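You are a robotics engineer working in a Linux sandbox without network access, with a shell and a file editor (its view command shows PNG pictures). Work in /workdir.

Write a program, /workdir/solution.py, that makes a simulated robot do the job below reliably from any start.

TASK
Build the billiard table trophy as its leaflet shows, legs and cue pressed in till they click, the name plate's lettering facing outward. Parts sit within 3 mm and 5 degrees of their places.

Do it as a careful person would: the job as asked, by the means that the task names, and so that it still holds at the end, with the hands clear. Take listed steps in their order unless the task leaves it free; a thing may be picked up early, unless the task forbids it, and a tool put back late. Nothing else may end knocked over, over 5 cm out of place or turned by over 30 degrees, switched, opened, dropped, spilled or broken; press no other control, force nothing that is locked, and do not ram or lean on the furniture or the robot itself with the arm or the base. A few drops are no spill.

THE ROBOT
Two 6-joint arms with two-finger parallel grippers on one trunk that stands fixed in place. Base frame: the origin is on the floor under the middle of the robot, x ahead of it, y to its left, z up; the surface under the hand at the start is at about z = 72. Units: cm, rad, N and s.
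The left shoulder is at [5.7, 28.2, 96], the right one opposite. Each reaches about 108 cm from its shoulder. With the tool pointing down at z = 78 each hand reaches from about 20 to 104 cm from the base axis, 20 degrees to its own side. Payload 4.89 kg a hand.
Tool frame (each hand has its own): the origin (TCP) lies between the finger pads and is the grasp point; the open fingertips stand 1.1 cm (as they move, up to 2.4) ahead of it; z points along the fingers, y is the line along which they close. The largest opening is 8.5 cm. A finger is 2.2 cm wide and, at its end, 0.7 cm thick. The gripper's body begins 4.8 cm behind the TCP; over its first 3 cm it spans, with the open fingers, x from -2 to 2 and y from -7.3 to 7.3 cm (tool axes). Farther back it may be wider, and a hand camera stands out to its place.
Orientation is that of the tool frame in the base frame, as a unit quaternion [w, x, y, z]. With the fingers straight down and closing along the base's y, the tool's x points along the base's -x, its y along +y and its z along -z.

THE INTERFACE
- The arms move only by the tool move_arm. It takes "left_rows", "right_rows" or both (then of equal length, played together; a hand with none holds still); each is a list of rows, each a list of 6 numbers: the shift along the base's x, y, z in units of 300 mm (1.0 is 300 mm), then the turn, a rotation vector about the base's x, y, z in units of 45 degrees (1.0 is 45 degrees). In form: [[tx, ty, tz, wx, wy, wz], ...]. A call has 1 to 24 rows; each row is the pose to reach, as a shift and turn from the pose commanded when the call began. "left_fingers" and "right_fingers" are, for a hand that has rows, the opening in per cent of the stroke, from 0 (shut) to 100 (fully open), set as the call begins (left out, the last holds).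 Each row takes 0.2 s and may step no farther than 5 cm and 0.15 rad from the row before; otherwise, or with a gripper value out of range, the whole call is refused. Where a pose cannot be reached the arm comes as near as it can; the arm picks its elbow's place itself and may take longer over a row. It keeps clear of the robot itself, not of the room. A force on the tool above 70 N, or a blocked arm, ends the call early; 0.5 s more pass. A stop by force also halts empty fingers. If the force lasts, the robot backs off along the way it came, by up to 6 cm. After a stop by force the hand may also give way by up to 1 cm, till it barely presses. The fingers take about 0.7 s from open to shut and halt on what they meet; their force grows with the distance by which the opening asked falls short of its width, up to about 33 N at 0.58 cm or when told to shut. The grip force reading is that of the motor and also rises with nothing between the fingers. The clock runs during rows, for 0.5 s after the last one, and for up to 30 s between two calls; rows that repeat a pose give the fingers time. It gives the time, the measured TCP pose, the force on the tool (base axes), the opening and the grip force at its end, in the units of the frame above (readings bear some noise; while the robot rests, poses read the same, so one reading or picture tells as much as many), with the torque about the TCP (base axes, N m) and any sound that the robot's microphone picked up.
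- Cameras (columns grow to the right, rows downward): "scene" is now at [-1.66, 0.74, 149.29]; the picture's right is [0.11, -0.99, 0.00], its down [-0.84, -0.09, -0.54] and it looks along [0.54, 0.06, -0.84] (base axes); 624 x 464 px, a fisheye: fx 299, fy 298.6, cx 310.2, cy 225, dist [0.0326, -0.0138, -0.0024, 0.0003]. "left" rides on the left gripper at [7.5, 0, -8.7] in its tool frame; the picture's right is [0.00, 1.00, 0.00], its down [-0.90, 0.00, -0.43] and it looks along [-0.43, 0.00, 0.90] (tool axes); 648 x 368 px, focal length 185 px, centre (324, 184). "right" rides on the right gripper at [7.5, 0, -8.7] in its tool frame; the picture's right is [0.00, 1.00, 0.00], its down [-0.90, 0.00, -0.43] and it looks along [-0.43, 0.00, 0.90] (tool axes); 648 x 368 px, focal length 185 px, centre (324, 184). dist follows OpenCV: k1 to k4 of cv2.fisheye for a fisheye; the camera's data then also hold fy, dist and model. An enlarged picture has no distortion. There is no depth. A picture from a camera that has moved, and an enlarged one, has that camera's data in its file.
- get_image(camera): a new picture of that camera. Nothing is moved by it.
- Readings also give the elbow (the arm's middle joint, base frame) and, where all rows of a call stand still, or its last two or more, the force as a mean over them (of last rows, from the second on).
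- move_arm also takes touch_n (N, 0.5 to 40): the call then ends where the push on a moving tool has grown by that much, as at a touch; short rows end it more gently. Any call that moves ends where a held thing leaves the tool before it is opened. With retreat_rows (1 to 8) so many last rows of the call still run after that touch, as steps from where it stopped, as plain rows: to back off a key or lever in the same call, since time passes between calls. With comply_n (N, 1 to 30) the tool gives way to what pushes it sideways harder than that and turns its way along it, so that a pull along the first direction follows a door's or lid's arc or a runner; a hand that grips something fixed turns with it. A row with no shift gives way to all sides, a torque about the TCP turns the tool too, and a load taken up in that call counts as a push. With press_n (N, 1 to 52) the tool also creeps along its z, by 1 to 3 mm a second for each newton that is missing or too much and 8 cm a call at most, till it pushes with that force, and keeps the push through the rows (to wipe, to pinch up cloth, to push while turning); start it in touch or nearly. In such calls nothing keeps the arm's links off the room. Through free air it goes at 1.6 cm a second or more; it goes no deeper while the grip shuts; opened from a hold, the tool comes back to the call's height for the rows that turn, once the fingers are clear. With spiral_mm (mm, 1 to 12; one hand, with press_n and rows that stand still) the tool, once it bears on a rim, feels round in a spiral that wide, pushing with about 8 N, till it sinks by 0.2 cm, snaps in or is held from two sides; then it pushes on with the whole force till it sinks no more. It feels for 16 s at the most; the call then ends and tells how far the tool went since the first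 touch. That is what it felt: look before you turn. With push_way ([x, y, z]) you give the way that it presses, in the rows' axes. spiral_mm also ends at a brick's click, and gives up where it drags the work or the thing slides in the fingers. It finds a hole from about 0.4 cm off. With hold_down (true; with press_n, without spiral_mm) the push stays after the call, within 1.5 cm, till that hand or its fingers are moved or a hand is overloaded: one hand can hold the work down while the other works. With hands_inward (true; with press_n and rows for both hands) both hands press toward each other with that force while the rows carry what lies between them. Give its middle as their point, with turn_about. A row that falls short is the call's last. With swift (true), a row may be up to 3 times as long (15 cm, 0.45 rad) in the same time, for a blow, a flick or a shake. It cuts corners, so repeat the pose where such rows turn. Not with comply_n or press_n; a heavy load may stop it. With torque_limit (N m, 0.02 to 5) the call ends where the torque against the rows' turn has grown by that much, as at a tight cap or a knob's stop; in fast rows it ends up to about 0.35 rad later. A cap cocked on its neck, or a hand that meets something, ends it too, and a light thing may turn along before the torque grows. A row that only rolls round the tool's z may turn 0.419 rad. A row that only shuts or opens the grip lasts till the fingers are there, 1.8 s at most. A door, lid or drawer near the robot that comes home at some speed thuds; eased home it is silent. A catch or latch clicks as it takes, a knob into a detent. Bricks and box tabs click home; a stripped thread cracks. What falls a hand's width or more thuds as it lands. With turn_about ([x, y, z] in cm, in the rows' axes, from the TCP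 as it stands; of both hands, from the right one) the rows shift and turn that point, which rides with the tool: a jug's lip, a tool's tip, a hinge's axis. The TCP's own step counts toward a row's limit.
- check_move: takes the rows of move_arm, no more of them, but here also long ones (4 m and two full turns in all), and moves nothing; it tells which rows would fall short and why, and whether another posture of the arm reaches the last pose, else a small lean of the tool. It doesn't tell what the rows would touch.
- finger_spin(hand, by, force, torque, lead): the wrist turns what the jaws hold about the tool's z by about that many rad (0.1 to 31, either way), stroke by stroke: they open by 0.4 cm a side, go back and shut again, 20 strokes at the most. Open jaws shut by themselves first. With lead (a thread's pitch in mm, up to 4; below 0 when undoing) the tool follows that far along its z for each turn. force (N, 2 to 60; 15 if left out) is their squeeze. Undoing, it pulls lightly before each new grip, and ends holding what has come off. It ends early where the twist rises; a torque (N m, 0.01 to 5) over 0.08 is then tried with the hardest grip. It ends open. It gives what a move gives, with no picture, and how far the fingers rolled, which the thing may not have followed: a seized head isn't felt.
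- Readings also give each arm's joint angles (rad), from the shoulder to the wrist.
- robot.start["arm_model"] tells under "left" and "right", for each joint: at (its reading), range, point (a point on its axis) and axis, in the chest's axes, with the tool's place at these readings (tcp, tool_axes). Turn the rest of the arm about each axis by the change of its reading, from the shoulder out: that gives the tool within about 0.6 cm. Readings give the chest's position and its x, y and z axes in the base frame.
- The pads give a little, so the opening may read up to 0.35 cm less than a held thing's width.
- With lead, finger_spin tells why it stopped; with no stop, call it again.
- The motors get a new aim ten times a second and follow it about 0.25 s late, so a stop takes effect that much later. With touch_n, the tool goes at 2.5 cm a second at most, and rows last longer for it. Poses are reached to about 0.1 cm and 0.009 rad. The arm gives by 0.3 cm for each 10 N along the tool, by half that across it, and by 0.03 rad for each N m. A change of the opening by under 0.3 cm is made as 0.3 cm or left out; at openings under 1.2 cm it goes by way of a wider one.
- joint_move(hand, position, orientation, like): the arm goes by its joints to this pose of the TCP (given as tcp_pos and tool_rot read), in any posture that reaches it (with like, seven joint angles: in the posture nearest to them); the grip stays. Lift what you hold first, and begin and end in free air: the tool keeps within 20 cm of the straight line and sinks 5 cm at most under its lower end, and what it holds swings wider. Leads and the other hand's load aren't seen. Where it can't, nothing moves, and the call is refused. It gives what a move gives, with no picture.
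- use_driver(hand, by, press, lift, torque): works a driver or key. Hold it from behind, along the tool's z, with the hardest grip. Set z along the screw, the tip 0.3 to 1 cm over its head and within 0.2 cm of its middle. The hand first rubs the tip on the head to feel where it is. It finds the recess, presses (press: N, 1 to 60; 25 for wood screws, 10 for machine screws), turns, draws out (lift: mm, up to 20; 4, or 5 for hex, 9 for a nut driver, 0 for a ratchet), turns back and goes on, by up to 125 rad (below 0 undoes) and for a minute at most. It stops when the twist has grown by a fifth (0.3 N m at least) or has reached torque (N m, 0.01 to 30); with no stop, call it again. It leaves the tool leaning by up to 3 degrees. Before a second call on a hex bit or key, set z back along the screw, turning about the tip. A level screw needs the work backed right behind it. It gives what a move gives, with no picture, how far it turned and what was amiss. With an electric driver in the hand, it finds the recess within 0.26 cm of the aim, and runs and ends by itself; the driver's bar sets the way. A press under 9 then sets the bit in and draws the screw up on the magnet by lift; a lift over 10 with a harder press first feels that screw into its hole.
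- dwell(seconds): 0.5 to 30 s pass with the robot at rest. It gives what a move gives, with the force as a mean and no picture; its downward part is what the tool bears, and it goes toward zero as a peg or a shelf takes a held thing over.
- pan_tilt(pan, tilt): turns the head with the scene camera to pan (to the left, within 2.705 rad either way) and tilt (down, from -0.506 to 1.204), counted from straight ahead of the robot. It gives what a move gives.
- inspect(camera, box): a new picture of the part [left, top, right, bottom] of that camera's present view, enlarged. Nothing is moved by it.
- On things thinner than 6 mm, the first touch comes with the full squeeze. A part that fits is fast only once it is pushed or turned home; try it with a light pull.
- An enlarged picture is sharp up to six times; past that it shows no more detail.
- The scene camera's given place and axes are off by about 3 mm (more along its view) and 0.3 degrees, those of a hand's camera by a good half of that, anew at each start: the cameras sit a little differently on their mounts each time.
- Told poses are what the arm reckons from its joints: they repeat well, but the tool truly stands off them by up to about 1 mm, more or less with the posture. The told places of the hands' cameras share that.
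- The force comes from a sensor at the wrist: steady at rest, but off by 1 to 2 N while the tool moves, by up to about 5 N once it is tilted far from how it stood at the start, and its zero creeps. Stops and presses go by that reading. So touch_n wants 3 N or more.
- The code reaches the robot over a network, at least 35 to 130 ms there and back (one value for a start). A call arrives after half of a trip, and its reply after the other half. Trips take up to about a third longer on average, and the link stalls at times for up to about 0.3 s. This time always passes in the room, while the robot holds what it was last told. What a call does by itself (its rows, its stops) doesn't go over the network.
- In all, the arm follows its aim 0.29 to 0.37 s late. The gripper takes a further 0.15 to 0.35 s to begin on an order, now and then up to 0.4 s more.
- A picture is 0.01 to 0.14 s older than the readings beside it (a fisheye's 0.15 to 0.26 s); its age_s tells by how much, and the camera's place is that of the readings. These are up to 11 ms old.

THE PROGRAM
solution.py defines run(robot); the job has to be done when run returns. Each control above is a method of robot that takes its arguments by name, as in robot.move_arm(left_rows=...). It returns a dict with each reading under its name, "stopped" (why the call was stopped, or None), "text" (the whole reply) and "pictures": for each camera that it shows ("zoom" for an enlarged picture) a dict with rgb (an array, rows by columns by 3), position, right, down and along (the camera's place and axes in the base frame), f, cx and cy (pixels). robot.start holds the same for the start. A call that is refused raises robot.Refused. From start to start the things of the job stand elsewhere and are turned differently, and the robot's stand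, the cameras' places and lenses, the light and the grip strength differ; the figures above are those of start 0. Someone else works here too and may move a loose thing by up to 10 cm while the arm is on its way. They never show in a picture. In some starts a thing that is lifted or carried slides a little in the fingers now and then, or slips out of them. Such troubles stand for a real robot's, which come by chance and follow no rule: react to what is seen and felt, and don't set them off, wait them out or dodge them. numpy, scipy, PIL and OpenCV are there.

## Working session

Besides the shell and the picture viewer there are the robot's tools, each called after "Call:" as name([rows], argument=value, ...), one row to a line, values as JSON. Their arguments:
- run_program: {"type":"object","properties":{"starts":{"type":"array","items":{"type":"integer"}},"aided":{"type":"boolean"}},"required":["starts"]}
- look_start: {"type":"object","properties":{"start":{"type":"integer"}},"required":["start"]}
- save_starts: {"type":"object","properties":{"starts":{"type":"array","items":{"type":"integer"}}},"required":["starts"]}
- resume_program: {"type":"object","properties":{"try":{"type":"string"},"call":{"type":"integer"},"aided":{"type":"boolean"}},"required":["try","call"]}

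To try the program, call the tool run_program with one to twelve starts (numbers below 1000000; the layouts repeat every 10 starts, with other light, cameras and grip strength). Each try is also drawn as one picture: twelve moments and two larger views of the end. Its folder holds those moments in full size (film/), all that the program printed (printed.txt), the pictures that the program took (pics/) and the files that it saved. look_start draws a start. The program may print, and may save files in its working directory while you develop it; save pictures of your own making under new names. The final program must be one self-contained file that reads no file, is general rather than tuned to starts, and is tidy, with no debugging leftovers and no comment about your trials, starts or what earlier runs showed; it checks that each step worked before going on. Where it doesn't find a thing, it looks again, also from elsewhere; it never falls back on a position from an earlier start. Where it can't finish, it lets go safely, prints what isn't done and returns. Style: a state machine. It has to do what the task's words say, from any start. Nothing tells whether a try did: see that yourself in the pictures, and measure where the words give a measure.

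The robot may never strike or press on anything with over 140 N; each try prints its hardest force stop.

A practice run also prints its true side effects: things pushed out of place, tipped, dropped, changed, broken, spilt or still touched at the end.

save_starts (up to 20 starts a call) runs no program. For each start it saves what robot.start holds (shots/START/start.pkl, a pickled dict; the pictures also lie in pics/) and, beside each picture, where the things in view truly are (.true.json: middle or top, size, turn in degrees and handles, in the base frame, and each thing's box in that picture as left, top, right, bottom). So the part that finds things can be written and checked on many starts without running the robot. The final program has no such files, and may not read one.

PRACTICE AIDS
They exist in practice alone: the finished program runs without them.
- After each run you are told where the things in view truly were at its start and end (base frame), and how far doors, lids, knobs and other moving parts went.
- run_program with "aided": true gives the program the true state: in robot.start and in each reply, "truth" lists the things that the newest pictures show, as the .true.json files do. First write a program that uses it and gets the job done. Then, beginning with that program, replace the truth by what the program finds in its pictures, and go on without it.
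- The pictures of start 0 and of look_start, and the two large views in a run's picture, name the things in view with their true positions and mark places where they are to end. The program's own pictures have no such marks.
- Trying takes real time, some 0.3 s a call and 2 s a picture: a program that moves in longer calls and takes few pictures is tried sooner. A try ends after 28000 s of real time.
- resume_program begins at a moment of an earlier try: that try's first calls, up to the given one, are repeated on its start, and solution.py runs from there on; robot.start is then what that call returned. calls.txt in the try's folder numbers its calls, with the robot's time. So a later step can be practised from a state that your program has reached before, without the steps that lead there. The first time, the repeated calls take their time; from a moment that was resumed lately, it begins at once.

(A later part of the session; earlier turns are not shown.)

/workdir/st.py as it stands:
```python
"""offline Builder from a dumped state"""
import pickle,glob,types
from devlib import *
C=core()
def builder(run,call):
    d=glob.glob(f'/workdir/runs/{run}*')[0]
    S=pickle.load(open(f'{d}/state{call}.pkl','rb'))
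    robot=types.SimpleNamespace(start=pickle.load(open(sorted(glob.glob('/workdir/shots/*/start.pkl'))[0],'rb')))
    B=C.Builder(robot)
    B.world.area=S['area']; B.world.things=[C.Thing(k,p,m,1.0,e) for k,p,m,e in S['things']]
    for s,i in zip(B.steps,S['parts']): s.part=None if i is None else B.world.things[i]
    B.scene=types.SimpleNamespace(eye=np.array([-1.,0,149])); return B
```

```bash
cd /workdir; cat src/c_vision*; cat t39.py t40.py
```

```text
# ---------------------------------------------------------------------------- pictures

COLOUR_MODEL = np.array([
    # colour, share, then mean and spread of log(red/green), log(blue/green) and log(green), the bench's being 0
    (BENCH, 0.87, -0.01, 0.01, 0.05, 0.03, 0.05, 0.10),
    (BENCH, 0.13, 0.08, -0.21, -0.18, 0.04, 0.10, 0.13),
    (BLUE, 0.51, -1.12, 0.77, -0.38, 0.14, 0.05, 0.14),
    (BLUE, 0.25, -0.85, 0.65, -0.33, 0.11, 0.05, 0.12),
    (BLUE, 0.24, -0.58, 0.61, -1.16, 0.30, 0.15, 0.41),
    (WOOD, 0.24, 0.26, -0.19, -0.81, 0.05, 0.14, 0.25),
    (WOOD, 0.21, 0.36, -0.58, -0.99, 0.05, 0.25, 0.25),
    (WOOD, 0.18, 0.45, -1.37, -1.25, 0.05, 0.29, 0.29),
    (WOOD, 0.17, 0.12, 0.04, -0.51, 0.06, 0.09, 0.20),
    (WOOD, 0.12, -0.06, 0.20, -0.09, 0.06, 0.06, 0.19),
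    (WOOD, 0.08, 0.52, -0.73, -2.02, 0.09, 0.23, 0.25),
    (BLACK, 0.54, -0.05, 0.15, -0.90, 0.04, 0.06, 0.33),
    (BLACK, 0.36, 0.31, -0.69, -1.97, 0.06, 0.12, 0.24),
    (BLACK, 0.10, 0.17, -0.45, -1.43, 0.06, 0.23, 0.30),
    (BRASS, 0.40, 0.14, -1.29, -0.56, 0.04, 0.37, 0.28),
    (BRASS, 0.29, 0.26, -2.13, -0.51, 0.07, 0.47, 0.21),
    (BRASS, 0.21, 0.05, -0.40, -0.26, 0.05, 0.22, 0.34),
    (BRASS, 0.10, 0.29, -1.00, -1.26, 0.08, 0.48, 0.40),
    (PALE, 0.77, -0.17, 0.25, 0.18, 0.03, 0.05, 0.14),
    (PALE, 0.16, 0.09, -0.23, -0.67, 0.06, 0.20, 0.28),
    (PALE, 0.07, -0.12, 0.16, -0.79, 0.04, 0.07, 0.40),
    (RED, 0.67, 1.61, -0.82, -1.95, 0.39, 0.48, 0.35),
    (RED, 0.33, 0.87, -0.44, -1.09, 0.24, 0.54, 0.34),
    (IVORY, 0.72, -0.14, 0.20, 0.16, 0.04, 0.06, 0.15),
    (IVORY, 0.28, 0.00, -0.04, -0.30, 0.09, 0.19, 0.24),
    (GREEN, 1.00, -0.70, -0.42, -1.60, 0.15, 0.15, 0.30),
])


def colour_table():
    """For each step of red/green, blue/green and brightness, how likely each colour is."""
    steps = np.stack(np.meshgrid(*[np.arange(n) for n in COLOUR_STEPS], indexing='ij'), -1)
    features = (steps / COLOUR_SCALE + COLOUR_LOW).astype(np.float32)
    table = np.zeros(COLOUR_STEPS + (MAPLE + 1,), np.float32)
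    for colour, share, *figures in COLOUR_MODEL:
        off = (features - figures[:3]) / figures[3:]
        table[..., int(colour)] += share ** 0.5 / np.prod(figures[3:]) * (1 + dot(off, off) / 9) ** -4.5
    table[..., WINE] = table[..., [RED, WOOD]].max(-1)          # lacquer looks paler from a low angle
    table[..., MAPLE] = table[..., [BENCH, BRASS]].max(-1)
    return (table / table.max(-1, keepdims=True)) ** 0.4


COLOUR_STEPS, COLOUR_SCALE, COLOUR_LOW = (100, 72, 24), np.array([36, 22, 6.5]), np.array([-1.3, -2.1, -3.0])
COLOUR_TABLE = colour_table()


def bench_colour(rgb):
    """The colour that the bench has in a picture; all other colours are judged against it."""
    pixels = rgb.reshape(-1, 3) + 4.0
    red, blue = np.log(pixels[:, 0] / pixels[:, 1]), np.log(pixels[:, 2] / pixels[:, 1])
    like = (red > 0.1) & (red < 0.45) & (blue > -0.7) & (blue < -0.15) & (pixels[:, 1] > 90)
    return np.median(pixels[like], axis=0) - 4 if like.sum() > 500 else np.array([185.0, 145.0, 100.0])


def merged(tiles, focal):
    """One picture made of several enlarged parts of the same view."""
    spans = [(np.array([[0, 0], t['rgb'].shape[1::-1]]) - [t['cx'], t['cy']]) * focal / t['f'] for t in tiles]
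    low, high = np.floor(np.min(spans, axis=(0, 1))), np.ceil(np.max(spans, axis=(0, 1)))
    size = tuple((high - low).astype(int))
    rgb = np.zeros(size[::-1] + (3,), np.uint8)
    for tile, span in zip(tiles, spans):
        scale = focal / tile['f']
        warp = np.column_stack([scale * np.eye(2), span[0] - low + (scale - 1) / 2])
        cv2.warpAffine(tile['rgb'], warp, size, rgb, cv2.INTER_LINEAR, cv2.BORDER_TRANSPARENT)
    return dict(tiles[0], rgb=rgb, f=focal, cx=-low[0], cy=-low[1])


class View:
    """A pinhole picture and the pose of its camera (x right, y down, z along the view)."""

    def __init__(self, picture, bench, correction=np.eye(4), blockers=Solids()):
        axes = np.column_stack([picture[name] for name in ('right', 'down', 'along')])
        self.told = pose(picture['position'], Rotation.from_matrix(axes).as_rotvec())
        self.camera = self.told @ correction
        self.focal = picture['f']
        self.centre = np.array([picture['cx'], picture['cy']]) - 0.5
        self.image = picture['rgb'].astype(np.float32)
        cv2.GaussianBlur(self.image, (0, 0), 0.8, self.image)
        self.size = np.array(self.image.shape[1::-1])
        self.bench, self.blockers = bench, blockers
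        self.id = CLOCK[1]  # DBG

    @cached_property
    def cells(self):
        """Each pixel's row in the table of colours."""
        cells = np.zeros(self.image.shape[:2], np.int32)
        for top in range(0, len(cells), 128):
            band, first = cells[top:top + 128], max(top - 1, 0)
            smooth = cv2.blur(self.image[first:top + 129], (3, 3))[top - first:][:128]
            red, green, blue = cv2.split(np.log(smooth / self.bench.astype(np.float32) + 0.04))
            for feature, low, scale, steps in zip((red - green, blue - green, green), COLOUR_LOW, COLOUR_SCALE, COLOUR_STEPS):
                band[:] = band * steps + np.clip(np.rint((feature - low) * scale), 0, steps - 1)
        return cells

    def spots(self, pixels):
        return tuple(np.clip(np.rint(pixels[..., k]), 0, self.size[k] - 1).astype(int) for k in (1, 0))

    def match(self, points, colour):
        """How well the picture shows this colour at these points, from 0 to 1."""
        return self.match_at(self.project(points), colour)

    def match_at(self, pixels, colour):
        return COLOUR_TABLE.reshape(-1, MAPLE + 1)[self.cells[self.spots(pixels)], colour] * self.shows(pixels, 0)

    def contrast(self, points, others):
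        step = self.image[self.spots(self.project(points))] - self.image[self.spots(self.project(others))]
        return np.minimum(np.sqrt(dot(step, step)) / 50, 1)

    @property
    def eye(self):
        return self.camera[:3, 3]

    def project(self, points):
        q = (points - self.eye) @ self.camera[:3, :3]
        return self.centre + self.focal * q[..., :2] / np.maximum(q[..., 2:], 0.5)

    def shows(self, pixels, margin=3):
        return np.all((pixels > margin) & (pixels < self.size - 1 - margin), axis=-1)

    def on_level(self, pixel, z):
        ray = self.camera[:3, :3] @ np.append((np.asarray(pixel) - self.centre) / self.focal, 1)
        return self.eye + ray * (z - self.eye[2]) / ray[2]

    def sample(self, image, pixels):
        pixels = pixels.astype(np.float32)
        return cv2.remap(image, pixels[..., 0], pixels[..., 1], cv2.INTER_LINEAR, borderMode=cv2.BORDER_REPLICATE)


@dataclass
class Fit:
    """A model's fitted pose, the shares of its edges that are found there and in sight, and where they were found."""
    pose: np.ndarray
    quality: float = 0.0
    seen: float = 0.0
    marks: list = field(default_factory=list)


class EdgeSearch:
    """The edges of a model at one pose, and how sharply the pictures change across each of them."""
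    STEP = 0.5
    BIAS = 0.5          # px by which blur moves the sharpest edge toward its dark side

    def __init__(self, shape, T, views, blockers, frame, reach):
        parts = [self.gather(shape, T, view, blockers, frame) for view in views]
        self.views, self.parts = views, parts
        self.rates = np.vstack([p['rates'] for p in parts])
        self.weight = np.concatenate([p['weight'] for p in parts])
        self.whole = max(p['whole'] for p in parts)
        self.count = len(self.weight)
        if self.count:
            self.spread = np.linalg.norm(self.rates * reach, axis=1)
            half = int(np.clip(2.5 * np.percentile(self.spread, 90) + 5, 6, 90) / self.STEP)
            self.offsets = np.arange(-half, half + 1) * self.STEP
            profiles = [self.profiles(view, part) for view, part in zip(views, parts) if len(part['weight'])]
            self.strength, self.lean, self.suited = np.concatenate(profiles, axis=1)

    @staticmethod
    def gather(shape, T, view, blockers, frame):
        eye = carry(inv(T), view.eye)
        rows = shape.outline(eye)
        if not shape.radius:
            rows = rows[~shape.solids.hide(rows[:, :3] + 0.12 * unit(eye - rows[:, :3]), eye)]
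        whole = rows[:, 10].sum()
        points = carry(T, rows[:, :3])
        keep = view.shows(view.project(points), 5)
        beside = points + 0.1 * unit(rows[:, 6:9]) @ T[:3, :3].T
        keep[keep] = ~(blockers + view.blockers).hide(beside[keep] + 0.05 * unit(view.eye - points[keep]), view.eye, 0)
        rows, points = rows[keep], points[keep]
        pixels = view.project(points)
        along, outward = (view.project(points + 0.01 * rows[:, k:k + 3] @ T[:3, :3].T) - pixels for k in (3, 6))
        normal = unit(along)[:, ::-1] * [1, -1]
        normal *= np.where(dot(normal, outward) < 0, -1, 1)[:, None]
        pull = np.column_stack([dot(normal, view.project(points + 0.01 * axis) - pixels) * 100 for axis in np.eye(3)])
        rates = np.hstack([pull @ frame[:3, :3], np.cross(points - frame[:3, 3], pull) @ frame[:3, :3]])
        return dict(points=points, pixels=pixels, normal=normal, rates=rates, colour=rows[:, 9].astype(int),
                    weight=rows[:, 10], plain=rows[:, 10] < 1, whole=whole)

    def profiles(self, view, part):
        normal = part['normal'][:, None]
        line = part['pixels'][:, None] + self.offsets[None, :, None] * normal
        across = normal[..., ::-1] * [1, -1]
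        colours = sum(view.sample(view.image, line + k * across) for k in (-1.5, 0, 1.5)) / 3
        change, lean = np.zeros((2,) + line.shape[:2])
        change[:, 2:-2] = np.linalg.norm(colours[:, 4:] - colours[:, :-4], axis=2)
        light = colours.sum(2) + 15
        lean[:, 4:-4] = (light[:, :-8] - light[:, 8:]) / (light[:, :-8] + light[:, 8:])
        own = view.match_at(line, part['colour'][:, None])
        suited = (0.3 + 0.7 * np.roll(own, 6, axis=1)) * (1 - 0.35 * np.roll(own, -6, axis=1))
        return change / (change + 18) * view.shows(line, 1), lean, np.where(part['plain'][:, None], 1, suited)

    def scores(self, steps, slack):
        """How well each of these changes of the pose puts the model's edges on those of the pictures."""
        width = max(1, int(round(slack / self.STEP)))
        table = cv2.blur(maximum_filter1d(self.strength * self.suited, width + 1, axis=1), (width | 1, 1))
        index = np.rint(steps @ self.rates.T / self.STEP).astype(int) + len(self.offsets) // 2
        return table[np.arange(self.count), np.clip(index, 0, len(self.offsets) - 1)] @ self.weight

    def best_step(self, reach, rng):
        """A search by chance over the changes of pose, narrowed round the best ones."""
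        centres, width = np.zeros((1, 6)), 1.0
        spread = np.median(self.spread)
        while True:
            count = 2500 if width == 1 else 800
            steps = np.vstack([centres, centres[rng.integers(len(centres), size=count)]
                               + rng.normal(size=(count, 6)) * reach * width])
            score = self.scores(steps, 0.35 * width * spread) / self.weight.sum()
            score -= 0.004 * np.sum((steps / reach) ** 2, axis=1)
            centres = steps[np.argsort(-score)[:12]]
            if width * spread < 1.5:
                return centres[0]
            width *= 0.45

    def nearest(self, step, window):
        """For each edge, the offset and strength of the best mark near where this step puts it."""
        s, rows = self.strength, np.arange(self.count)
        peak = np.zeros(s.shape, bool)
        peak[:, 1:-1] = (s[:, 1:-1] >= s[:, :-2]) & (s[:, 1:-1] > s[:, 2:])
        merit = peak * s * np.exp(-0.5 * ((self.offsets - (self.rates @ step)[:, None]) / window) ** 2)
        k = np.clip(merit.argmax(1), 1, s.shape[1] - 2)
        left, middle, right = s[rows, k - 1], s[rows, k], s[rows, k + 1]
        fine = np.clip((left - right) / np.minimum(2 * (left - 2 * middle + right), -1e-9), -0.5, 0.5)
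        return self.offsets[k] + fine * self.STEP - self.BIAS * self.lean[rows, k], middle * (merit.max(1) > 0)


def fit_shape(shape, guess, views, sigma, blockers=Solids(), frame=None, rounds=3):
    """Fits a model to the pictures, starting from a guess.

    sigma tells how far off the guess may be, along and about the axes of frame.
    """
    if frame is None:
        frame = pose(carry(guess, shape.middle))
    sigma = np.maximum(sigma, 1e-5)
    rng = np.random.default_rng(0)
    total = np.zeros(6)

    def moved(change):
        return frame @ pose(change[:3], change[3:]) @ inv(frame) @ guess

    for turn in range(rounds):
        reach = sigma * (1, 0.25, 0.0)[min(turn, 2)] + 1e-6
        edges = EdgeSearch(shape, moved(total), views, blockers, frame @ pose(total[:3]), reach)
        if edges.count < 8:
            return Fit(guess)
        step = edges.best_step(reach, rng) if turn < 2 else np.zeros(6)
        for window in (3.0, 2.0, 1.5, 1.2):
            offsets, strength = edges.nearest(step, window)
            for _ in range(2):
                miss = offsets - edges.rates @ step
                weight = edges.weight * np.clip(strength / 0.6, 0, 1) ** 2 / (1 + (2 * miss / window) ** 2) ** 2
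                trust = weight / (0.5 ** 2 * max(1, weight.sum() / 60))
                pull = edges.rates.T * trust
                if shape.radius:        # a ball's outline swells or shrinks with the light, so its size tells little
                    pull -= np.outer(pull.sum(1), trust) / (trust.sum() + 1)
                    miss -= np.clip(np.median(miss), -1.5, 1.5)
                normal = pull @ edges.rates + np.diag(sigma ** -2)
                step = np.linalg.solve(normal, pull @ offsets - total / sigma ** 2)
        total += step
    found = np.clip((strength - 0.2) / 0.25, 0, 1) * np.exp(-0.5 * (miss / 1.3) ** 2)
    marks, first = [], 0
    for part in edges.parts:
        rows = slice(first, first + len(part['weight']))
        marks.append((carry(inv(moved(total - step)), part['points']), part['pixels'] + offsets[rows, None] * part['normal'],
                      part['normal'], weight[rows]))
        first = rows.stop
    seen = min(1.0, edges.weight.sum() / edges.whole)
    if views[0].focal != 1400: pickle.dump(dict(call=CLOCK[1], views=[(v.id, v.camera, v.bench, vars(v.blockers)) for v in views], kind=next((k for k, s in SHAPES.items() if s is shape), getattr(shape, 'tag', '?')), guess=guess, pose=moved(total), sigma=sigma, frame=frame, blockers=vars(blockers)), open('fits.pkl', 'ab')) if KEEP[0] else 0  # DBG
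    return Fit(moved(total), found @ edges.weight / edges.weight.sum(), seen, marks)


def camera_error(views, fits):
    """How a hand's camera truly sits, and the plinth's pose, from the plinth's edges in several views."""
    start = fits[0].pose
    sigma = np.array([0.2] * 3 + [0.004] * 3 + [1, 1, 0.05, 0.002, 0.002, 0.1] + [0.03] * 3 * len(views))
    start = flat(*start[:2, 3], BENCH_Z, yaw_of(start))

    def misses(values):
        error, plinth, drifts = pose(*values[:6].reshape(2, 3)), start @ pose(*values[6:12].reshape(2, 3)), values[12:].reshape(-1, 3)
        rows = [values / sigma]
        for view, fit, drift in zip(views, fits, drifts):
            points, pixels, normals, weights = fit.marks[0]
            view.camera = shifted(view.told, drift) @ error
            rows.append(dot(view.project(carry(plinth, points)) - pixels, normals) * np.sqrt(60 * weights / weights.sum()) / 0.5)
        return np.concatenate(rows)

    values = least_squares(misses, 0 * sigma, x_scale=sigma).x
    note('  drifts', values[12:], 'cost', np.sum(misses(values) ** 2))  # DBG
    return pose(*values[:6].reshape(2, 3)), start @ pose(*values[6:12].reshape(2, 3))


from dbg import *
import sys,time,pickle
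from st import builder
import st
C=st.C
C.note=lambda *a: None
def search_views(run):
    d=rundir(run); L=[l.split() for l in open(d+'/calls.txt')]
    out=[];i=0
    while i<len(L):
        j=i
        while j<len(L) and L[j][3]=='inspect': j+=1
        if j-i==9: out.append([int(l[0]) for l in L[i:j]])
        i=max(j,i+1)
    return out
def view_of(run,ids,S):
    pics=[load(picfile(run,i)) for i in ids]; p=C.merged(pics,pics[0]['f'])
    st0=pickle.load(open(rundir(run)+'/start.pkl','rb'))
    rig=C.Rig(__import__('types').SimpleNamespace(start=st0))
    best=None
    v=C.View(p,S['views'][0])
    k=int(sys.argv[9]) if len(sys.argv)>9 else None
    log=open(rundir(run)+'/log.txt').read().split('\n')
    side=[l for l in log if 'vantage' in l and int(l.split()[0])<ids[0]][-1]
    k=0 if 'left' in side else 1
    tool=v.told@C.inv(rig.arms[k].mount)
    f,b,_=C.hand_shapes(8.5); h=f.solids+b.solids
    return C.View(p,S['views'][k],S['errors'][k],C.Solids(tool@h.poses,h.halves+.08,h.kinds)),np.array([float(x) for x in side.split('[')[1].split(']')[0].split()])
if __name__=='__main__':
    run='035_start65'; S=pickle.load(open(rundir(run)+'/state292.pkl','rb'))
    B=builder(run,292); B.world.things.remove([t for t in B.loose('end slate')][0])
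    true=C.carry(C.pose((85.53,4.3,81.69),C.Rotation.from_euler('xyz',[-2.1,-31.9,-86],degrees=True).as_rotvec()),C.SHAPES['end slate'].middle)
    for ids in search_views(run)[int(sys.argv[1]):int(sys.argv[2])]:
        v,spot=view_of(run,ids,S); area=spot[:2]+[[-13],[13]]
        t=time.process_time(); F=C.search_aloft('end slate',v,area,B.world.things,30)
        F=[f for f in F if not B.world.clashes(f) and C.is_new(f,v,B.world.things)]
        T=C.Thing('end slate',C.pose((85.53,4.3,81.69),C.Rotation.from_euler('xyz',[-2.1,-31.9,-86],degrees=True).as_rotvec()))
        j=C.judged('end slate',T.pose,[v],[.2,.2,.2,.02,.02,.02],B.world.things)
        print(ids[-1],'%.0fs'%(time.process_time()-t),'true m%.2f s%.2f'%(j.merit,j.seen),' '.join('%.2f@%.1f'%(f.merit,np.linalg.norm(f.middle-true)) for f in F[:4]),flush=True)
from t39 import *
from itertools import islice,product
run='035_start65'; S=pickle.load(open(rundir(run)+'/state292.pkl','rb'))
B=builder(run,292); B.world.things.remove([t for t in B.loose('end slate')][0]); others=B.world.things
T=C.Thing('end slate',C.pose((85.53,4.3,81.69),C.Rotation.from_euler('xyz',[-2.1,-31.9,-86],degrees=True).as_rotvec()))
real=C.proposals; ims=[]
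for ids in search_views(run):
    if ids[-1] not in (322,377): continue
    v,spot=view_of(run,ids,S); area=spot[:2]+[[-13],[13]]
    keep=[]
    def spy(*a):
        keep.extend(islice(real(*a),400)); keep.append(a[2]); return iter(keep[:-1])
    C.proposals=spy
    C.search_aloft('end slate',v,area,others,1)
    mid=keep.pop()
    def off(G):
        t=C.Thing('end slate',G); return min(np.linalg.norm(C.carry(P,t.shape.points)-T.points,axis=1).mean() for P in (G,G@C.flat(0,0,0,np.pi)))
    new=[G for G in keep if C.is_new(C.Thing('end slate',G),v,others)]
    o=np.array([off(G) for G in new])
    print(ids[-1],'seeds',len(mid),'nearest seed %.1f'%np.linalg.norm(mid-T.middle,axis=1).min(),len(keep),len(new),'best offs',[(int(i),round(o[i],1)) for i in np.argsort(o)[:5]],'first',o[:8].round(1), 'z',[round(G[2,3]) for G in new[:12]])
    if ids[-1] in (322,377):
        for G in new[:3]+[new[o.argmin()],T.pose]:
            sk,co,inn,out=C.probes('end slate',tuple(np.rint(3*C.unit(v.eye-C.Thing('end slate',G).middle)@G[:3,:3])))
            print('   ',pstr(C,G),v.match(C.carry(G,sk),co).mean().round(2),v.contrast(C.carry(G,inn),C.carry(G,out)).mean().round(2),len(inn))
        im=overlay(C,v,[(T.shape,G) for G in new[:2]],1); ims.append(cv2.resize(im,None,fx=700/im.shape[1],fy=700/im.shape[1]))
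stack([ims],'/tmp/m.png')
```

```bash
cd /workdir; cat src/e_world.py src/h_steps.py; sed -n 1,330p src/i_build.py
```

```text
# ---------------------------------------------------------------------------- what stands where

UPRIGHT = (0, 0, 0)
ROLLS = [(roll, 0, 0) for roll in deg([0, 90, -90, 180])]
LIES = {
    # how a kind may lie; the first way is the usual one
    'leg': [(0, deg(89), 0)],
    'cue': [(0, deg(92), 0)],
    'plate': [ROLLS[2], UPRIGHT],
    'beam': ROLLS[:2],
    'short rail': ROLLS,
    'long rail': ROLLS,
}
STOCK = [
    # groups of kinds that look alike: how many there are of each, and the least merit to believe in one
    {'plinth': (1, 0.35)},
    {'holder': (1, 0.35)},
    {'leaflet': (2, 0.12)},
    {'score board': (1, 0.18)},
    {'bar': (1, 0.3)},
    {'abacus': (1, 0.2)},
    {'middle slate': (1, 0.35), 'end slate': (2, 0.35)},
    {'beam': (2, 0.4)},
    {'long rail': (2, 0.4)},
    {'short rail': (2, 0.4)},
    {'leg': (4, 0.4)},
    {'cue': (1, 0.4)},
    {'plate': (1, 0.5)},
    {'white ball': (1, 0.45), 'red ball': (1, 0.5), 'yellow ball': (1, 0.55),
     'white bead': (2, 0.5), 'red bead': (2, 0.5), 'yellow bead': (2, 0.5), 'nut': (3, 0.45)},
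]
SMALL_STRAYS = ('white bead', 'red bead', 'yellow bead', 'nut')
LEAST_MERIT = {kind: least for group in STOCK for kind, (_, least) in group.items()}
IN_HOLDER = {
    'leg': [flat(x, y, 0.6) for x, y in HOLDER_LEG_HOLES],
    'cue': [flat(-5, 11.9, 0.6)],
    'plate': [flat(1.15, 7, 0.4)],
    **{kind: [flat(x, y, HOLDER_TOP + 0.85) for x, y in HOLDER_BALL_HOLES] for kind in BALLS},
}
SEATS = {'holder': IN_HOLDER, 'plinth': {'plate': [flat(0, SLOT_Y, 1.2)]}}


class World:
    """The things found so far."""

    def __init__(self):
        self.things = []
        self.refuted = []
        self.area = REACHED_AREA

    def named(self, *kinds):
        return [thing for thing in self.things if thing.kind in kinds]

    def but(self, *left_out):
        return [thing for thing in self.things if thing not in left_out]

    def obstacles(self, *left_out):
        """All that is in the way, with the bench and the billiard table at its right."""
        edge = self.area[0, 1] - 1
        fixed = Solids([pose((90, 0, BENCH_Z - 10)), pose((130, edge - 40, BENCH_Z - 1))], [(80, 150, 10), (80, 40, 10)], [BOX] * 2)
        return fixed + solids_of(self.but(*left_out))

    def seats(self, kind):
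        """The holes and slots that take a thing of this kind: what they are in, and the thing as it would sit there."""
        return [(base, Thing(kind, base.pose @ seat)) for base in self.named(*SEATS) for seat in SEATS[base.kind].get(kind, [])]

    def clashes(self, thing, *left_out):
        """Whether the thing would be where another one is, other than in a seat."""
        bases = [base for base, seated in self.seats(thing.kind) if np.linalg.norm(seated.middle - thing.middle) < 1]
        return overlaps(thing, self.but(*bases, *left_out))

    def sweep(self, eye):
        """Spots that cover the bench; first those with the most that is hidden from the eye."""
        corners, solids = [self.area[0] + 10, (98, 58)], solids_of(self.things)
        points = bench_grid(corners, 2.0).reshape(-1, 3) + Z
        hidden = points[solids.hide(points, eye) & (solids.distances(points).min(0, initial=9) > 0.5)]
        spots = bench_grid(corners, 22).reshape(-1, 3)
        return sorted(spots, key=lambda spot: -np.sum(np.abs(hidden - spot).max(1) < 11))

    def forget_moved(self, view, things):
        """Drops those of the things that the view does not show where they were."""
        for thing in things:
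            found = judged(thing.kind, thing.pose, [view], [0.3, 0.3, 0.1, 0.01, 0.01, 0.02], self.but(thing))
            if found.seen > 0.6 and found.merit < (0.55 if thing.shape.size < 10 else 0.3) * thing.merit:
                note('  gone', thing.kind, thing.pose, found.merit)  # DBG
                self.things.remove(thing)

    def discover(self, view, area, only=None, fallen=()):
        """Adds the missing things that the view shows, in a seat or within the area; gives the doubtful ones.

        The kinds named as fallen may lie in any way.
        """
        doubtful = []
        for group in STOCK:
            missing = {kind: count - len(self.named(kind)) for kind, (count, _) in group.items()}
            kinds = [kind for kind in group if missing[kind] > 0]
            if only and not set(kinds) & set(only):
                continue
            seated = [judged(kind, seat.pose, [view], [0.2, 0.2, 0.05, 0.01, 0.01, 0.01], self.things)
                      for kind in kinds for _, seat in self.seats(kind)]
            found = sum((search(kind, view, area, self.things, 4 * missing[kind] + 16, kind in fallen) for kind in kinds), [])
            for thing in sorted(seated + found, key=lambda thing: -thing.merit - 0.15 * (thing in seated)):
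                count, least = group[thing.kind]
                refuted = sum(old.kind == thing.kind and change_between(old.pose, thing.pose) < 2.5 for old in self.refuted)
                if thing.merit > 0.1 and len(self.named(thing.kind)) < count and not self.clashes(thing):
                    thing.doubted = thing.kind in fallen and thing not in seated
                    sure = thing.merit > least - 0.15 * (thing in seated) - 0.1 * thing.doubted and refuted < (2 if only else 1)
                    (self.things if sure else doubtful).append(thing)
                    if (only or not sure) and (sure or thing.kind in fallen and len(doubtful) < 5): note('  found' if sure else '  doubt', thing.kind, thing.pose, thing.merit)  # DBG
        return doubtful


# ---------------------------------------------------------------------------- the leaflet

@dataclass(eq=False)
class Step:
    """One part of the trophy: its place on the plinth, and how far above that it starts to engage."""
    name: str
    kind: str
    seat: np.ndarray
    entry: float
    marks: tuple = ((0, 0, 0),)     # points of the part that must meet the work
    play: float = 0.15              # how far beside its place the part still finds its way in
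    part: Thing = None
    home: bool = False              # it has clicked, or was felt to be all the way down
    failures: int = 0
    states: int = 0                 # how many the machine has gone through for it

    def misfit(self, T, goal):
        """How far the marks of a part at this pose are from their places."""
        return carry(T, self.marks) - carry(goal, self.marks)


@lru_cache(maxsize=1)
def assembly(*steps):
    """The model of the plinth with these steps done."""
    shape = Shape().add(SHAPES['plinth'], np.eye(4))
    for step in steps:
        if step.kind not in BALLS:
            shape.add(SHAPES[step.kind], step.seat)
    shape.tag = len(steps) - 1  # DBG
    return shape.done()


def leaflet_steps():
    middle, beam_level, slate_level, rail_level = 1.4, 6.6, 8.2, 9.1
    steps = [Step(f'{depth} {side} leg', 'leg', flat(x, y, 1.4), 1.2)
             for (x, y), (depth, side) in zip(LEG_HOLES, product(('rear', 'front'), ('left', 'right')))]
    steps += [Step(f'{name} beam', 'beam', flat(0, y, beam_level), 1.0, ((-6.6, 0, 0), (6.6, 0, 0)))
              for name, y in (('rear', 5.8), ('front', -3.0))]
    steps += [Step(f'{name} slate', 'end slate', flat(x, middle, slate_level, yaw), 2.2, ((2.2, -4.4, 0), (2.2, 4.4, 0)))
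              for name, x, yaw in (('left', -6, np.pi), ('right', 6, 0))]
    steps += [Step('middle slate', 'middle slate', flat(0, middle, slate_level), 0.9, ((0, -4.4, 0), (0, 4.4, 0)))]
    steps += [Step(f'{name} rail', 'short rail', flat(x, middle, rail_level, yaw), 1.3, ((-4.4, 0, 0), (4.4, 0, 0)))
              for name, x, yaw in (('left', -8.2, -np.pi / 2), ('right', 8.2, np.pi / 2))]
    steps += [Step(f'{name} rail', 'long rail', flat(0, y, rail_level, yaw), 0.7, ((-8.2, 0, 0.7), (8.2, 0, 0.7)))
              for name, y, yaw in (('rear', 5.8, np.pi), ('front', -3.0, 0))]
    steps += [Step(kind, kind, flat(x, y, rail_level + 0.85), 0.9) for kind, x, y in zip(BALLS, (-5, 0, 5), (2.8, middle, 0))]
    steps += [Step('cue', 'cue', flat(*CUE_HOLE, 1.4), 1.2)]
    return steps + [Step('name plate', 'plate', flat(0, SLOT_Y, 1.2), 1.4, ((-3, 0, 0), (3, 0, 0)), 0.045)]


# ---------------------------------------------------------------------------- the job

class State(Enum):
    SURVEY = auto()         # find the things with the head's camera
    CALIBRATE = auto()      # measure how the hands' cameras sit
    CHOOSE = auto()         # plan the next part's grip, or clear the way for it
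    SEARCH = auto()         # look for a missing part with a hand's camera
    STUDY = auto()          # look from two sides at a part that may have fallen
    APPROACH = auto()       # measure the part from close by
    NUDGE = auto()          # push a hemmed-in part to where it can be gripped
    GRASP = auto()
    TURN_OVER = auto()      # pass a toppled part to the other hand, a quarter turn further
    CARRY = auto()
    ALIGN = auto()          # measure the held part against the work
    INSERT = auto()
    RELEASE = auto()
    PRESS = auto()
    CHECK = auto()          # measure the part in its place
    SET_ASIDE = auto()      # lay the held part on a spare place
    RECOVER = auto()        # after a slip or a knock
    REVIEW = auto()         # look over the whole trophy
    DONE = auto()


HEAD_AIM = (0.08, 0.82)
SURVEY_TILES = [(90, 60, 470, 440)] + [(u, v, u + 124, v + 124) for v in (240, 128) for u in (126, 354, 240)]
MOST_FAILURES, MOST_STATES = 18, 200        # for one part
GRIP_STORIES = [
    # how far a held part may have moved along and about the tool's axes, and how much that is favoured
    ([0.05, 0.1, 0.05, 0.015, 0.008, 0.015], 1.15),
    ([0.5, 0.1, 0.5, 0.015, 0.01, 0.015], 1.07),
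    ([0.7, 0.1, 0.7, 0.03, 0.15, 0.03], 1.0),
]
CUE_SLIDE = 4.5         # the cue can slide so far down in the fingers and still be held, so it is carried that much higher
TRIES = [(0, 0), (0, 0), (1, 0), (-1, 0), (2, 0), (-2, 0), (0, 1), (0, -1), (3, 0), (-3, 0)]


class Builder:
    """The state machine: each state is a method that does its work and names the next state."""

    def __init__(self, robot):
        self.rig, self.world, self.steps = Rig(robot), World(), leaflet_steps()
        self.scene_error = np.eye(4)
        self.scene = self.arm = self.part = self.pick = self.place = None
        self.spots = []                     # where to look for a missing part
        self.vantages = []                  # from where it has been looked for
        self.aside = False                  # the part is taken only to get it out of the way
        self.tries = 0

    def run(self, state=State.SURVEY):
        while state is not State.DONE and (self.step or self.steps[-1]).states < MOST_STATES:
            (self.step or self.steps[-1]).states += 1
            note('==', state.name, self.step.name if self.step and state is State.CHOOSE else '')  # DBG
            if state is State.CHOOSE and self.plinth.exact: pickle.dump(dict(area=self.world.area, things=[(t.kind, t.pose, t.merit, t.exact) for t in self.world.things], parts=[self.world.things.index(s.part) if s.part else None for s in self.steps], errors=[a.camera_error for a in self.rig.arms], scene=self.scene_error, bench=self.rig.bench, views=[a.first_view.bench for a in self.rig.arms]), open('state%d.pkl' % CLOCK[1], 'wb'))  # DBG
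            try:
                state = getattr(self, state.name.lower())()
            except (Interrupted, self.rig.robot.Refused) as trouble:
                state = self.failed(trouble, State.RECOVER)
        self.finish()

    # ---- what is known

    @property
    def step(self):
        return next((step for step in self.steps if step.part is None), None)

    @property
    def plinth(self):
        return self.world.named('plinth')[0]

    @property
    def work(self):
        return self.world.named('plinth') + [step.part for step in self.steps if step.part]

    @property
    def goal(self):
        return self.plinth.pose @ self.step.seat

    @property
    def fallen(self):
        """The kinds that may have been dropped or knocked over."""
        return {self.part.kind, (self.step or self.part).kind} if self.part else ()

    def loose(self, *kinds):
        kinds = kinds or {step.kind for step in self.steps}
        return [thing for thing in self.world.named(*kinds) if thing not in self.work]

    def failed(self, why, state):
        """Counts a failure, and names the state that deals with it, or the way out after too many."""
        step = self.step or self.steps[-1]
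        print(f'{step.name}: {why}')
        note('!!', why)  # DBG
        step.failures += 1
        if step.failures <= MOST_FAILURES:
            return state
        loaded = self.arm is not None and self.arm.loaded and self.arm.holding
        return State.SET_ASIDE if loaded and step.failures <= MOST_FAILURES + 2 else State.DONE

    def missed(self, thing, why):
        """Strikes out a thing that is not where it should be, and has it searched for round there."""
        self.world.things.remove(thing)
        self.spots = [thing.middle]
        return self.failed(why, State.SEARCH)

    # ---- measuring

    def move_work(self, T):
        if self.place:
            self.place.goal = T @ inv(self.plinth.pose) @ self.place.goal
        self.plinth.pose = T
        for step in self.steps:
            if step.part:
                step.part.pose = T @ step.seat

    def measure_work(self, views):
        shape = assembly(*[step for step in self.steps if step.part])
        guess = flat(*self.plinth.pose[:2, 3], BENCH_Z, yaw_of(self.plinth.pose))
        for slack in (0.3, 1.5):
            sigma = [slack, slack, 0.08, 0.003, 0.003, slack / 20]
            fit = fit_shape(shape, guess, views, sigma, solids_of(self.world.but(*self.work)))
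            note('  work q', fit.quality, 'moved', (inv(self.plinth.pose) @ fit.pose))  # DBG
            if fit.quality > 0.6:
                self.move_work(fit.pose)
                return True
        return False

    def find_work(self):
        """Looks for the work round its place, in case that the plinth has been moved with all that stands on it."""
        shape, blockers = assembly(*[step for step in self.steps if step.part]), solids_of(self.world.but(*self.work))
        spots = bench_grid(self.plinth.pose[:2, 3] + [[-9], [9]], 3.0).reshape(-1, 3)
        fits = [fit_shape(shape, flat(*spot, yaw_of(self.plinth.pose)), [self.scene], [1.5, 1.5, 0.08, 0.003, 0.003, 0.15], blockers)
                for spot in spots]
        found = max(fits, key=lambda fit: fit.quality)
        note('  plinth', found.pose, found.quality)  # DBG
        if found.quality > 0.55:
            self.move_work(found.pose)
        self.plinth.doubted = False

    def measure_loose(self, thing, views, tilted=True):
        """Measures a thing from close by: as lying where it was found or, if that fits badly, as raised or tilted."""
        others, swing = self.world.but(thing), 1.2 / thing.shape.size
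        fits = [judged(thing.kind, thing.pose, views, [slack, slack, 0.06, 0.004, 0.004, slack * swing], others) for slack in (0.15, 0.5)]
        found = max(fits, key=lambda fit: fit.merit)
        if thing.kind in BALLS:
            found.pose = ball_at_rest(found, views[0].eye, self.world.obstacles(thing))
        elif tilted:
            turned = judged(thing.kind, half_turned(found), views, [0.3, 0.3, 0.06, 0.004, 0.004, 0.3 * swing], others)
            note('  turned', turned.merit / max(found.merit, 0.01))  # DBG
            found = turned if turned.merit > 1.2 * found.merit else found
            free = judged(thing.kind, found.pose, views, [0.4, 0.4, 0.35, 0.06, 0.06, 0.5 * swing], others)
            note('  near', thing.kind, found.pose, 'merit', found.merit, 'moved', found.middle - thing.middle, 'free', free.merit, free.middle - found.middle)  # DBG
            propped = solids_of(others).clearance(Shape.rows(free.points, [0])) < 0.4
            found = free if free.merit > (1.1 if propped else 1.4) * found.merit else found
        if thing.kind in BALLS: note('  near', thing.kind, found.pose, 'merit', found.merit, 'moved', found.middle - thing.middle)  # DBG
        if found.merit > 0.35:
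            thing.pose, thing.exact = found.pose, True
        return found.merit > 0.35

    def still_there(self, arm):
        """Whether the part between the open fingers lies as it did when the grip was planned."""
        part = self.part
        view = arm.look(part.points, 1.5)
        found = judged(part.kind, part.pose, [view], [0.2, 0.2, 0.1, 0.02, 0.02, 0.02], self.world.but(part))
        note('  there', found.merit, found.seen, found.middle - part.middle)  # DBG
        return found.seen < 0.25 or (found.merit > 0.3 and np.linalg.norm(found.middle - part.middle) < 0.5)

    def measure_held(self, swung=True):
        """Brings the held part's pose in the hand up to date; gives the view if it showed the part.

        With swung, a part that fits badly is also sought as turned far round between the pads.
        """
        arm, part, others = self.arm, self.part, self.world.but(self.part)
        part.pose = arm.pose @ self.pick.held
        frame = arm.pose @ pose((0, 0, tip_ahead(arm.width) - 0.6))
        view = arm.look(part.points, 1.5)
        fits = [judged(part.kind, part.pose, [view], sigma, others, frame) for sigma, _ in GRIP_STORIES]
        found = fits[np.argmax([fit.merit * favour for fit, (_, favour) in zip(fits, GRIP_STORIES)])]
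        note('  held', fits.index(found), np.array([f.merit for f in fits]), inv(frame) @ found.pose @ inv(part.pose) @ frame)  # DBG
        if found.merit < 0.55 and swung:
            wide = arm.look(part.points, 4.5)
            swings = [0] if part.kind in BALLS else deg(np.arange(-56, 57, 14))
            guesses = [frame @ pose(turn=(0, swing, 0)) @ inv(frame) @ part.pose for swing in swings]
            fits = [judged(part.kind, guess, [wide], [0.8, 0.15, 0.8, 0.07, 0.1, 0.07], others, frame) for guess in guesses]
            best = max(fits, key=lambda fit: fit.merit * (not overlaps(fit, others)) * (1 - 0.2 * gap_between(fit.pose, part.pose)[1]))
            note('  wide', np.array([f.merit for f in fits]), inv(frame) @ best.pose @ inv(part.pose) @ frame)  # DBG
            if best.merit > 1.2 * found.merit and change_between(best.pose, found.pose) > 0.5:
                view = arm.look(best.points, 1.5)
                found = judged(part.kind, best.pose, [view], [0.3, 0.1, 0.3, 0.03, 0.05, 0.03], others, frame)
                note('  held again', found.merit, inv(frame) @ found.pose @ inv(part.pose) @ frame)  # DBG
        if found.merit < 0.35:
            arm.grip()
            return None
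        part.pose, self.pick.held = found.pose, inv(arm.pose) @ found.pose
        return view

    def gauge(self, swung=True):
        """Measures the held part and, from the same place, the work."""
        view = self.measure_held(swung)
        if view is not None:
            wide = self.arm.look(np.vstack([self.part.points, self.plinth.points]), 0.5)
            self.plinth.doubted = not self.measure_work([wide, view])
        return view is not None and not self.plinth.doubted

    # ---- ways through the air

    def travel(self, arm, goal, width=None):
        """Takes the hand to the goal, the other one having made room."""
        if not arm.other.loaded and gap_between(arm.other.pose, arm.other.parked)[0] > 2:
            self.follow(arm.other, arm.other.parked)
        self.follow(arm, goal, width)

    def follow(self, arm, goal, width=None):
        points = carry(self.pick.held, self.part.shape.points[::3]) if arm.loaded else np.zeros((0, 3))
        widths = [arm.width] if width is None else frange(arm.width, width, 3.0)
        hand = [hand_points(opening) for opening in set(np.round(widths, 1))]
        load = np.vstack(hand + [np.column_stack([points, 0.12 * np.linalg.norm(points, axis=1)])])
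        obstacles = self.world.obstacles(self.part if arm.loaded else None) + arm.other.bulk
        corners, lack = route(arm, arm.pose, goal, load, obstacles)
        if arm.loaded and self.part.kind == 'cue':
            corners = [within_reach(arm, raised(T, CUE_SLIDE)) for T in (arm.pose, *corners)] + [goal]
        if lack > 0.5: note('  route', len(corners), 'top', max(c[2, 3] for c in corners), 'lack', lack, goal)  # DBG
        poses = arm.through(corners, 3.5 if not arm.loaded else 1.5 if self.part.kind in BALLS else 2.5)
        for tight, rows in groupby(poses, lambda T: room_for(arm, T, load, obstacles)[0] < 0.6):
            arm.go(list(rows), width, **({'touch_n': 8.0} if tight else {}))

    def lookout(self, arm, tool, width):
        """The tool's pose, raised till the hand is well clear."""
        obstacles = self.world.obstacles()
        for height in range(25):
            T = within_reach(arm, raised(tool, height))
            if obstacles.clearance(hand_balls(arm, T, width)) > 1.2:
                break
        return T

    def overlook(self, arm, spot, height, spin=0, tilt=0):
        """A pose of the open hand in which its camera looks down on the spot."""
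        yaw = deg(spin) - arm.posture(oriented(spot, 0)).spin
        return self.lookout(arm, oriented(spot, yaw) @ pose(turn=(0, deg(tilt), 0)) @ pose((-2, 0, -height)), STROKE)

    def view_from_above(self, arm, *where):
        self.travel(arm, self.overlook(arm, *where), STROKE)

    def outlooks(self, spot):
        """The arms and poses for a look at the spot, each with a small cost."""
        for arm, spin, tilt in product(self.rig.arms, (0, -70, 70, -140, 140), (0, 25)):
            tool = self.overlook(arm, spot, 14, spin, tilt)
            far = 0.01 * np.linalg.norm(carry(tool, CAMERA) - spot) + 0.003 * abs(spot[1] - arm.shoulder[1])
            yield arm, tool, far + 0.0004 * abs(spin) + 0.002 * tilt + (not arm.posture(tool).reached)

    def vantage(self, spot, area):
        """The arm and pose that show the most of the area, above all of what no camera has had in sight."""
        points, obstacles = bench_grid(area, 2.0).reshape(-1, 3) + Z, self.world.obstacles().near(spot, 40)
        weight = (obstacles.distances(points).min(0) > 0.5) * (1 + 4.0 * obstacles.hide(points, self.scene.eye))
        weight *= np.exp(-np.linalg.norm(points - spot, axis=1) / 10)
        for arm, tool in self.vantages:
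            weight[arm.in_sight(tool, points, obstacles)] *= 0.3
        weight /= weight.sum() + 1e-9
        options = [(weight @ arm.in_sight(tool, points, obstacles) - cost, arm, tool) for arm, tool, cost in self.outlooks(spot)]
        return max(options, key=lambda option: option[0])[1:]

    def two_sides(self, thing):
        """An arm, and two of its poses that show the thing well from different sides."""
        points, obstacles = thing.points[::4], self.world.obstacles(thing).near(thing.middle, 40)
        looks = [(arm, tool, arm.in_sight(tool, points, obstacles).mean() - cost, unit(carry(tool, CAMERA) - thing.middle))
                 for arm, tool, cost in self.outlooks(thing.middle)]
        options = [(worth + more + min(np.linalg.norm(sight - second_sight), 0.6), arm, (tool, second))
                   for (arm, tool, worth, sight), (other, second, more, second_sight) in combinations(looks, 2) if other is arm]
        return max(options, key=lambda option: option[0])[1:]

    def take(self, pick):
        """Goes in to the part and closes the fingers on it; where that fails, backs off again and tells why."""
        arm = pick.arm
        self.travel(arm, pick.backed(4.5), pick.opening)
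        if not arm.feel(pick.backed(1.5), step=0.4):
            arm.settle(pick.backed(1.5))
            arm.feel(pick.tool)
        there = gap_between(arm.pose, pick.tool)[0] < 0.3
        moved = there and not self.still_there(arm)
        if there and not moved:
            arm.grip(0)
            note('  down', inv(pick.tool) @ arm.pose, 'width', arm.width, pick.width, arm.reading('grasp_force'), arm.reading('ft_force'))  # DBG
            if arm.holding and abs(arm.width - pick.width) < 0.3:
                pick.held = shifted(pick.held, -(inv(pick.tool) @ arm.pose)[:3, 3] * [1, 0, 1])
                self.arm, self.pick, arm.loaded, arm.misses = arm, pick, True, []
                return None
            arm.grip(pick.opening)
        note('  short', inv(pick.tool) @ arm.pose)  # DBG
        arm.move(pick.backed(2), pick.backed(4.5), step=1.0)
        arm.misses.append(pick.tool)
        return 'it has been moved' if moved else 'no grip'

    def let_go(self):
        """Opens the fingers just enough, and draws them up clear of the part."""
        arm, part = self.arm, self.part
        arm.loaded = part.exact = False
        arm.grip(released(arm.width))
        arm.move(raised(arm.pose, max(4.5, part.points[:, 2].max() - arm.pose[2, 3] + 3.5)), step=0.6)

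    # ---- planning

    def cheapest(self, parts, goals, arms=None, *left_out):
        """The best pick of any of the parts, for the goals or, with none given, for a spare place."""
        best = None
        for part in parts:
            if not covered(part, self.world.but(part, *self.work, *left_out)):
                best = best_pick(arms or self.rig.arms, part, goals or self.spare_places(part),
                                 self.world.obstacles(part, *left_out), best.cost if best else np.inf) or best
        return best

    def clearing(self, parts):
        """A pick that frees one of the parts or its place: of a loose thing in the way, or of the part itself."""
        for count, part in product((1, 2, 4), parts):
            points = np.vstack([part.points, Thing(part.kind, self.goal).points])
            others = [other for other in self.loose() if other is not part and other.kind not in ('cue', 'plate')]
            others = sorted(others, key=lambda other: other.solids.distances(points).min())[:4]
            for group in [[other] for other in others] if count == 1 else [others[:count]]:
                pick = self.cheapest([part], None if part.toppled else [self.goal], None, *group) and self.cheapest(group, None)
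                if pick:
                    return pick
        return self.cheapest(parts, None) or next(filter(None, map(self.nudging, parts)), None)

    def nudging(self, part, arms=None):
        return None if part.kind in BALLS else best_nudge(arms or self.rig.arms, part, self.world.obstacles(part), self.world.area)

    def spare_places(self, thing):
        """Poses in which the thing can wait: a ball in a hole of the holder, all else on a free part of the bench."""
        others = solids_of(self.world.but(thing, *self.world.named('holder')))
        seats = [seat.pose for _, seat in self.world.seats(thing.kind)
                 if thing.kind in BALLS and others.distances(seat.middle[None]).min() > 2.5]
        places = bench_grid([self.world.area[0] + 12, (80, 45)], 4.0).reshape(-1, 3)
```

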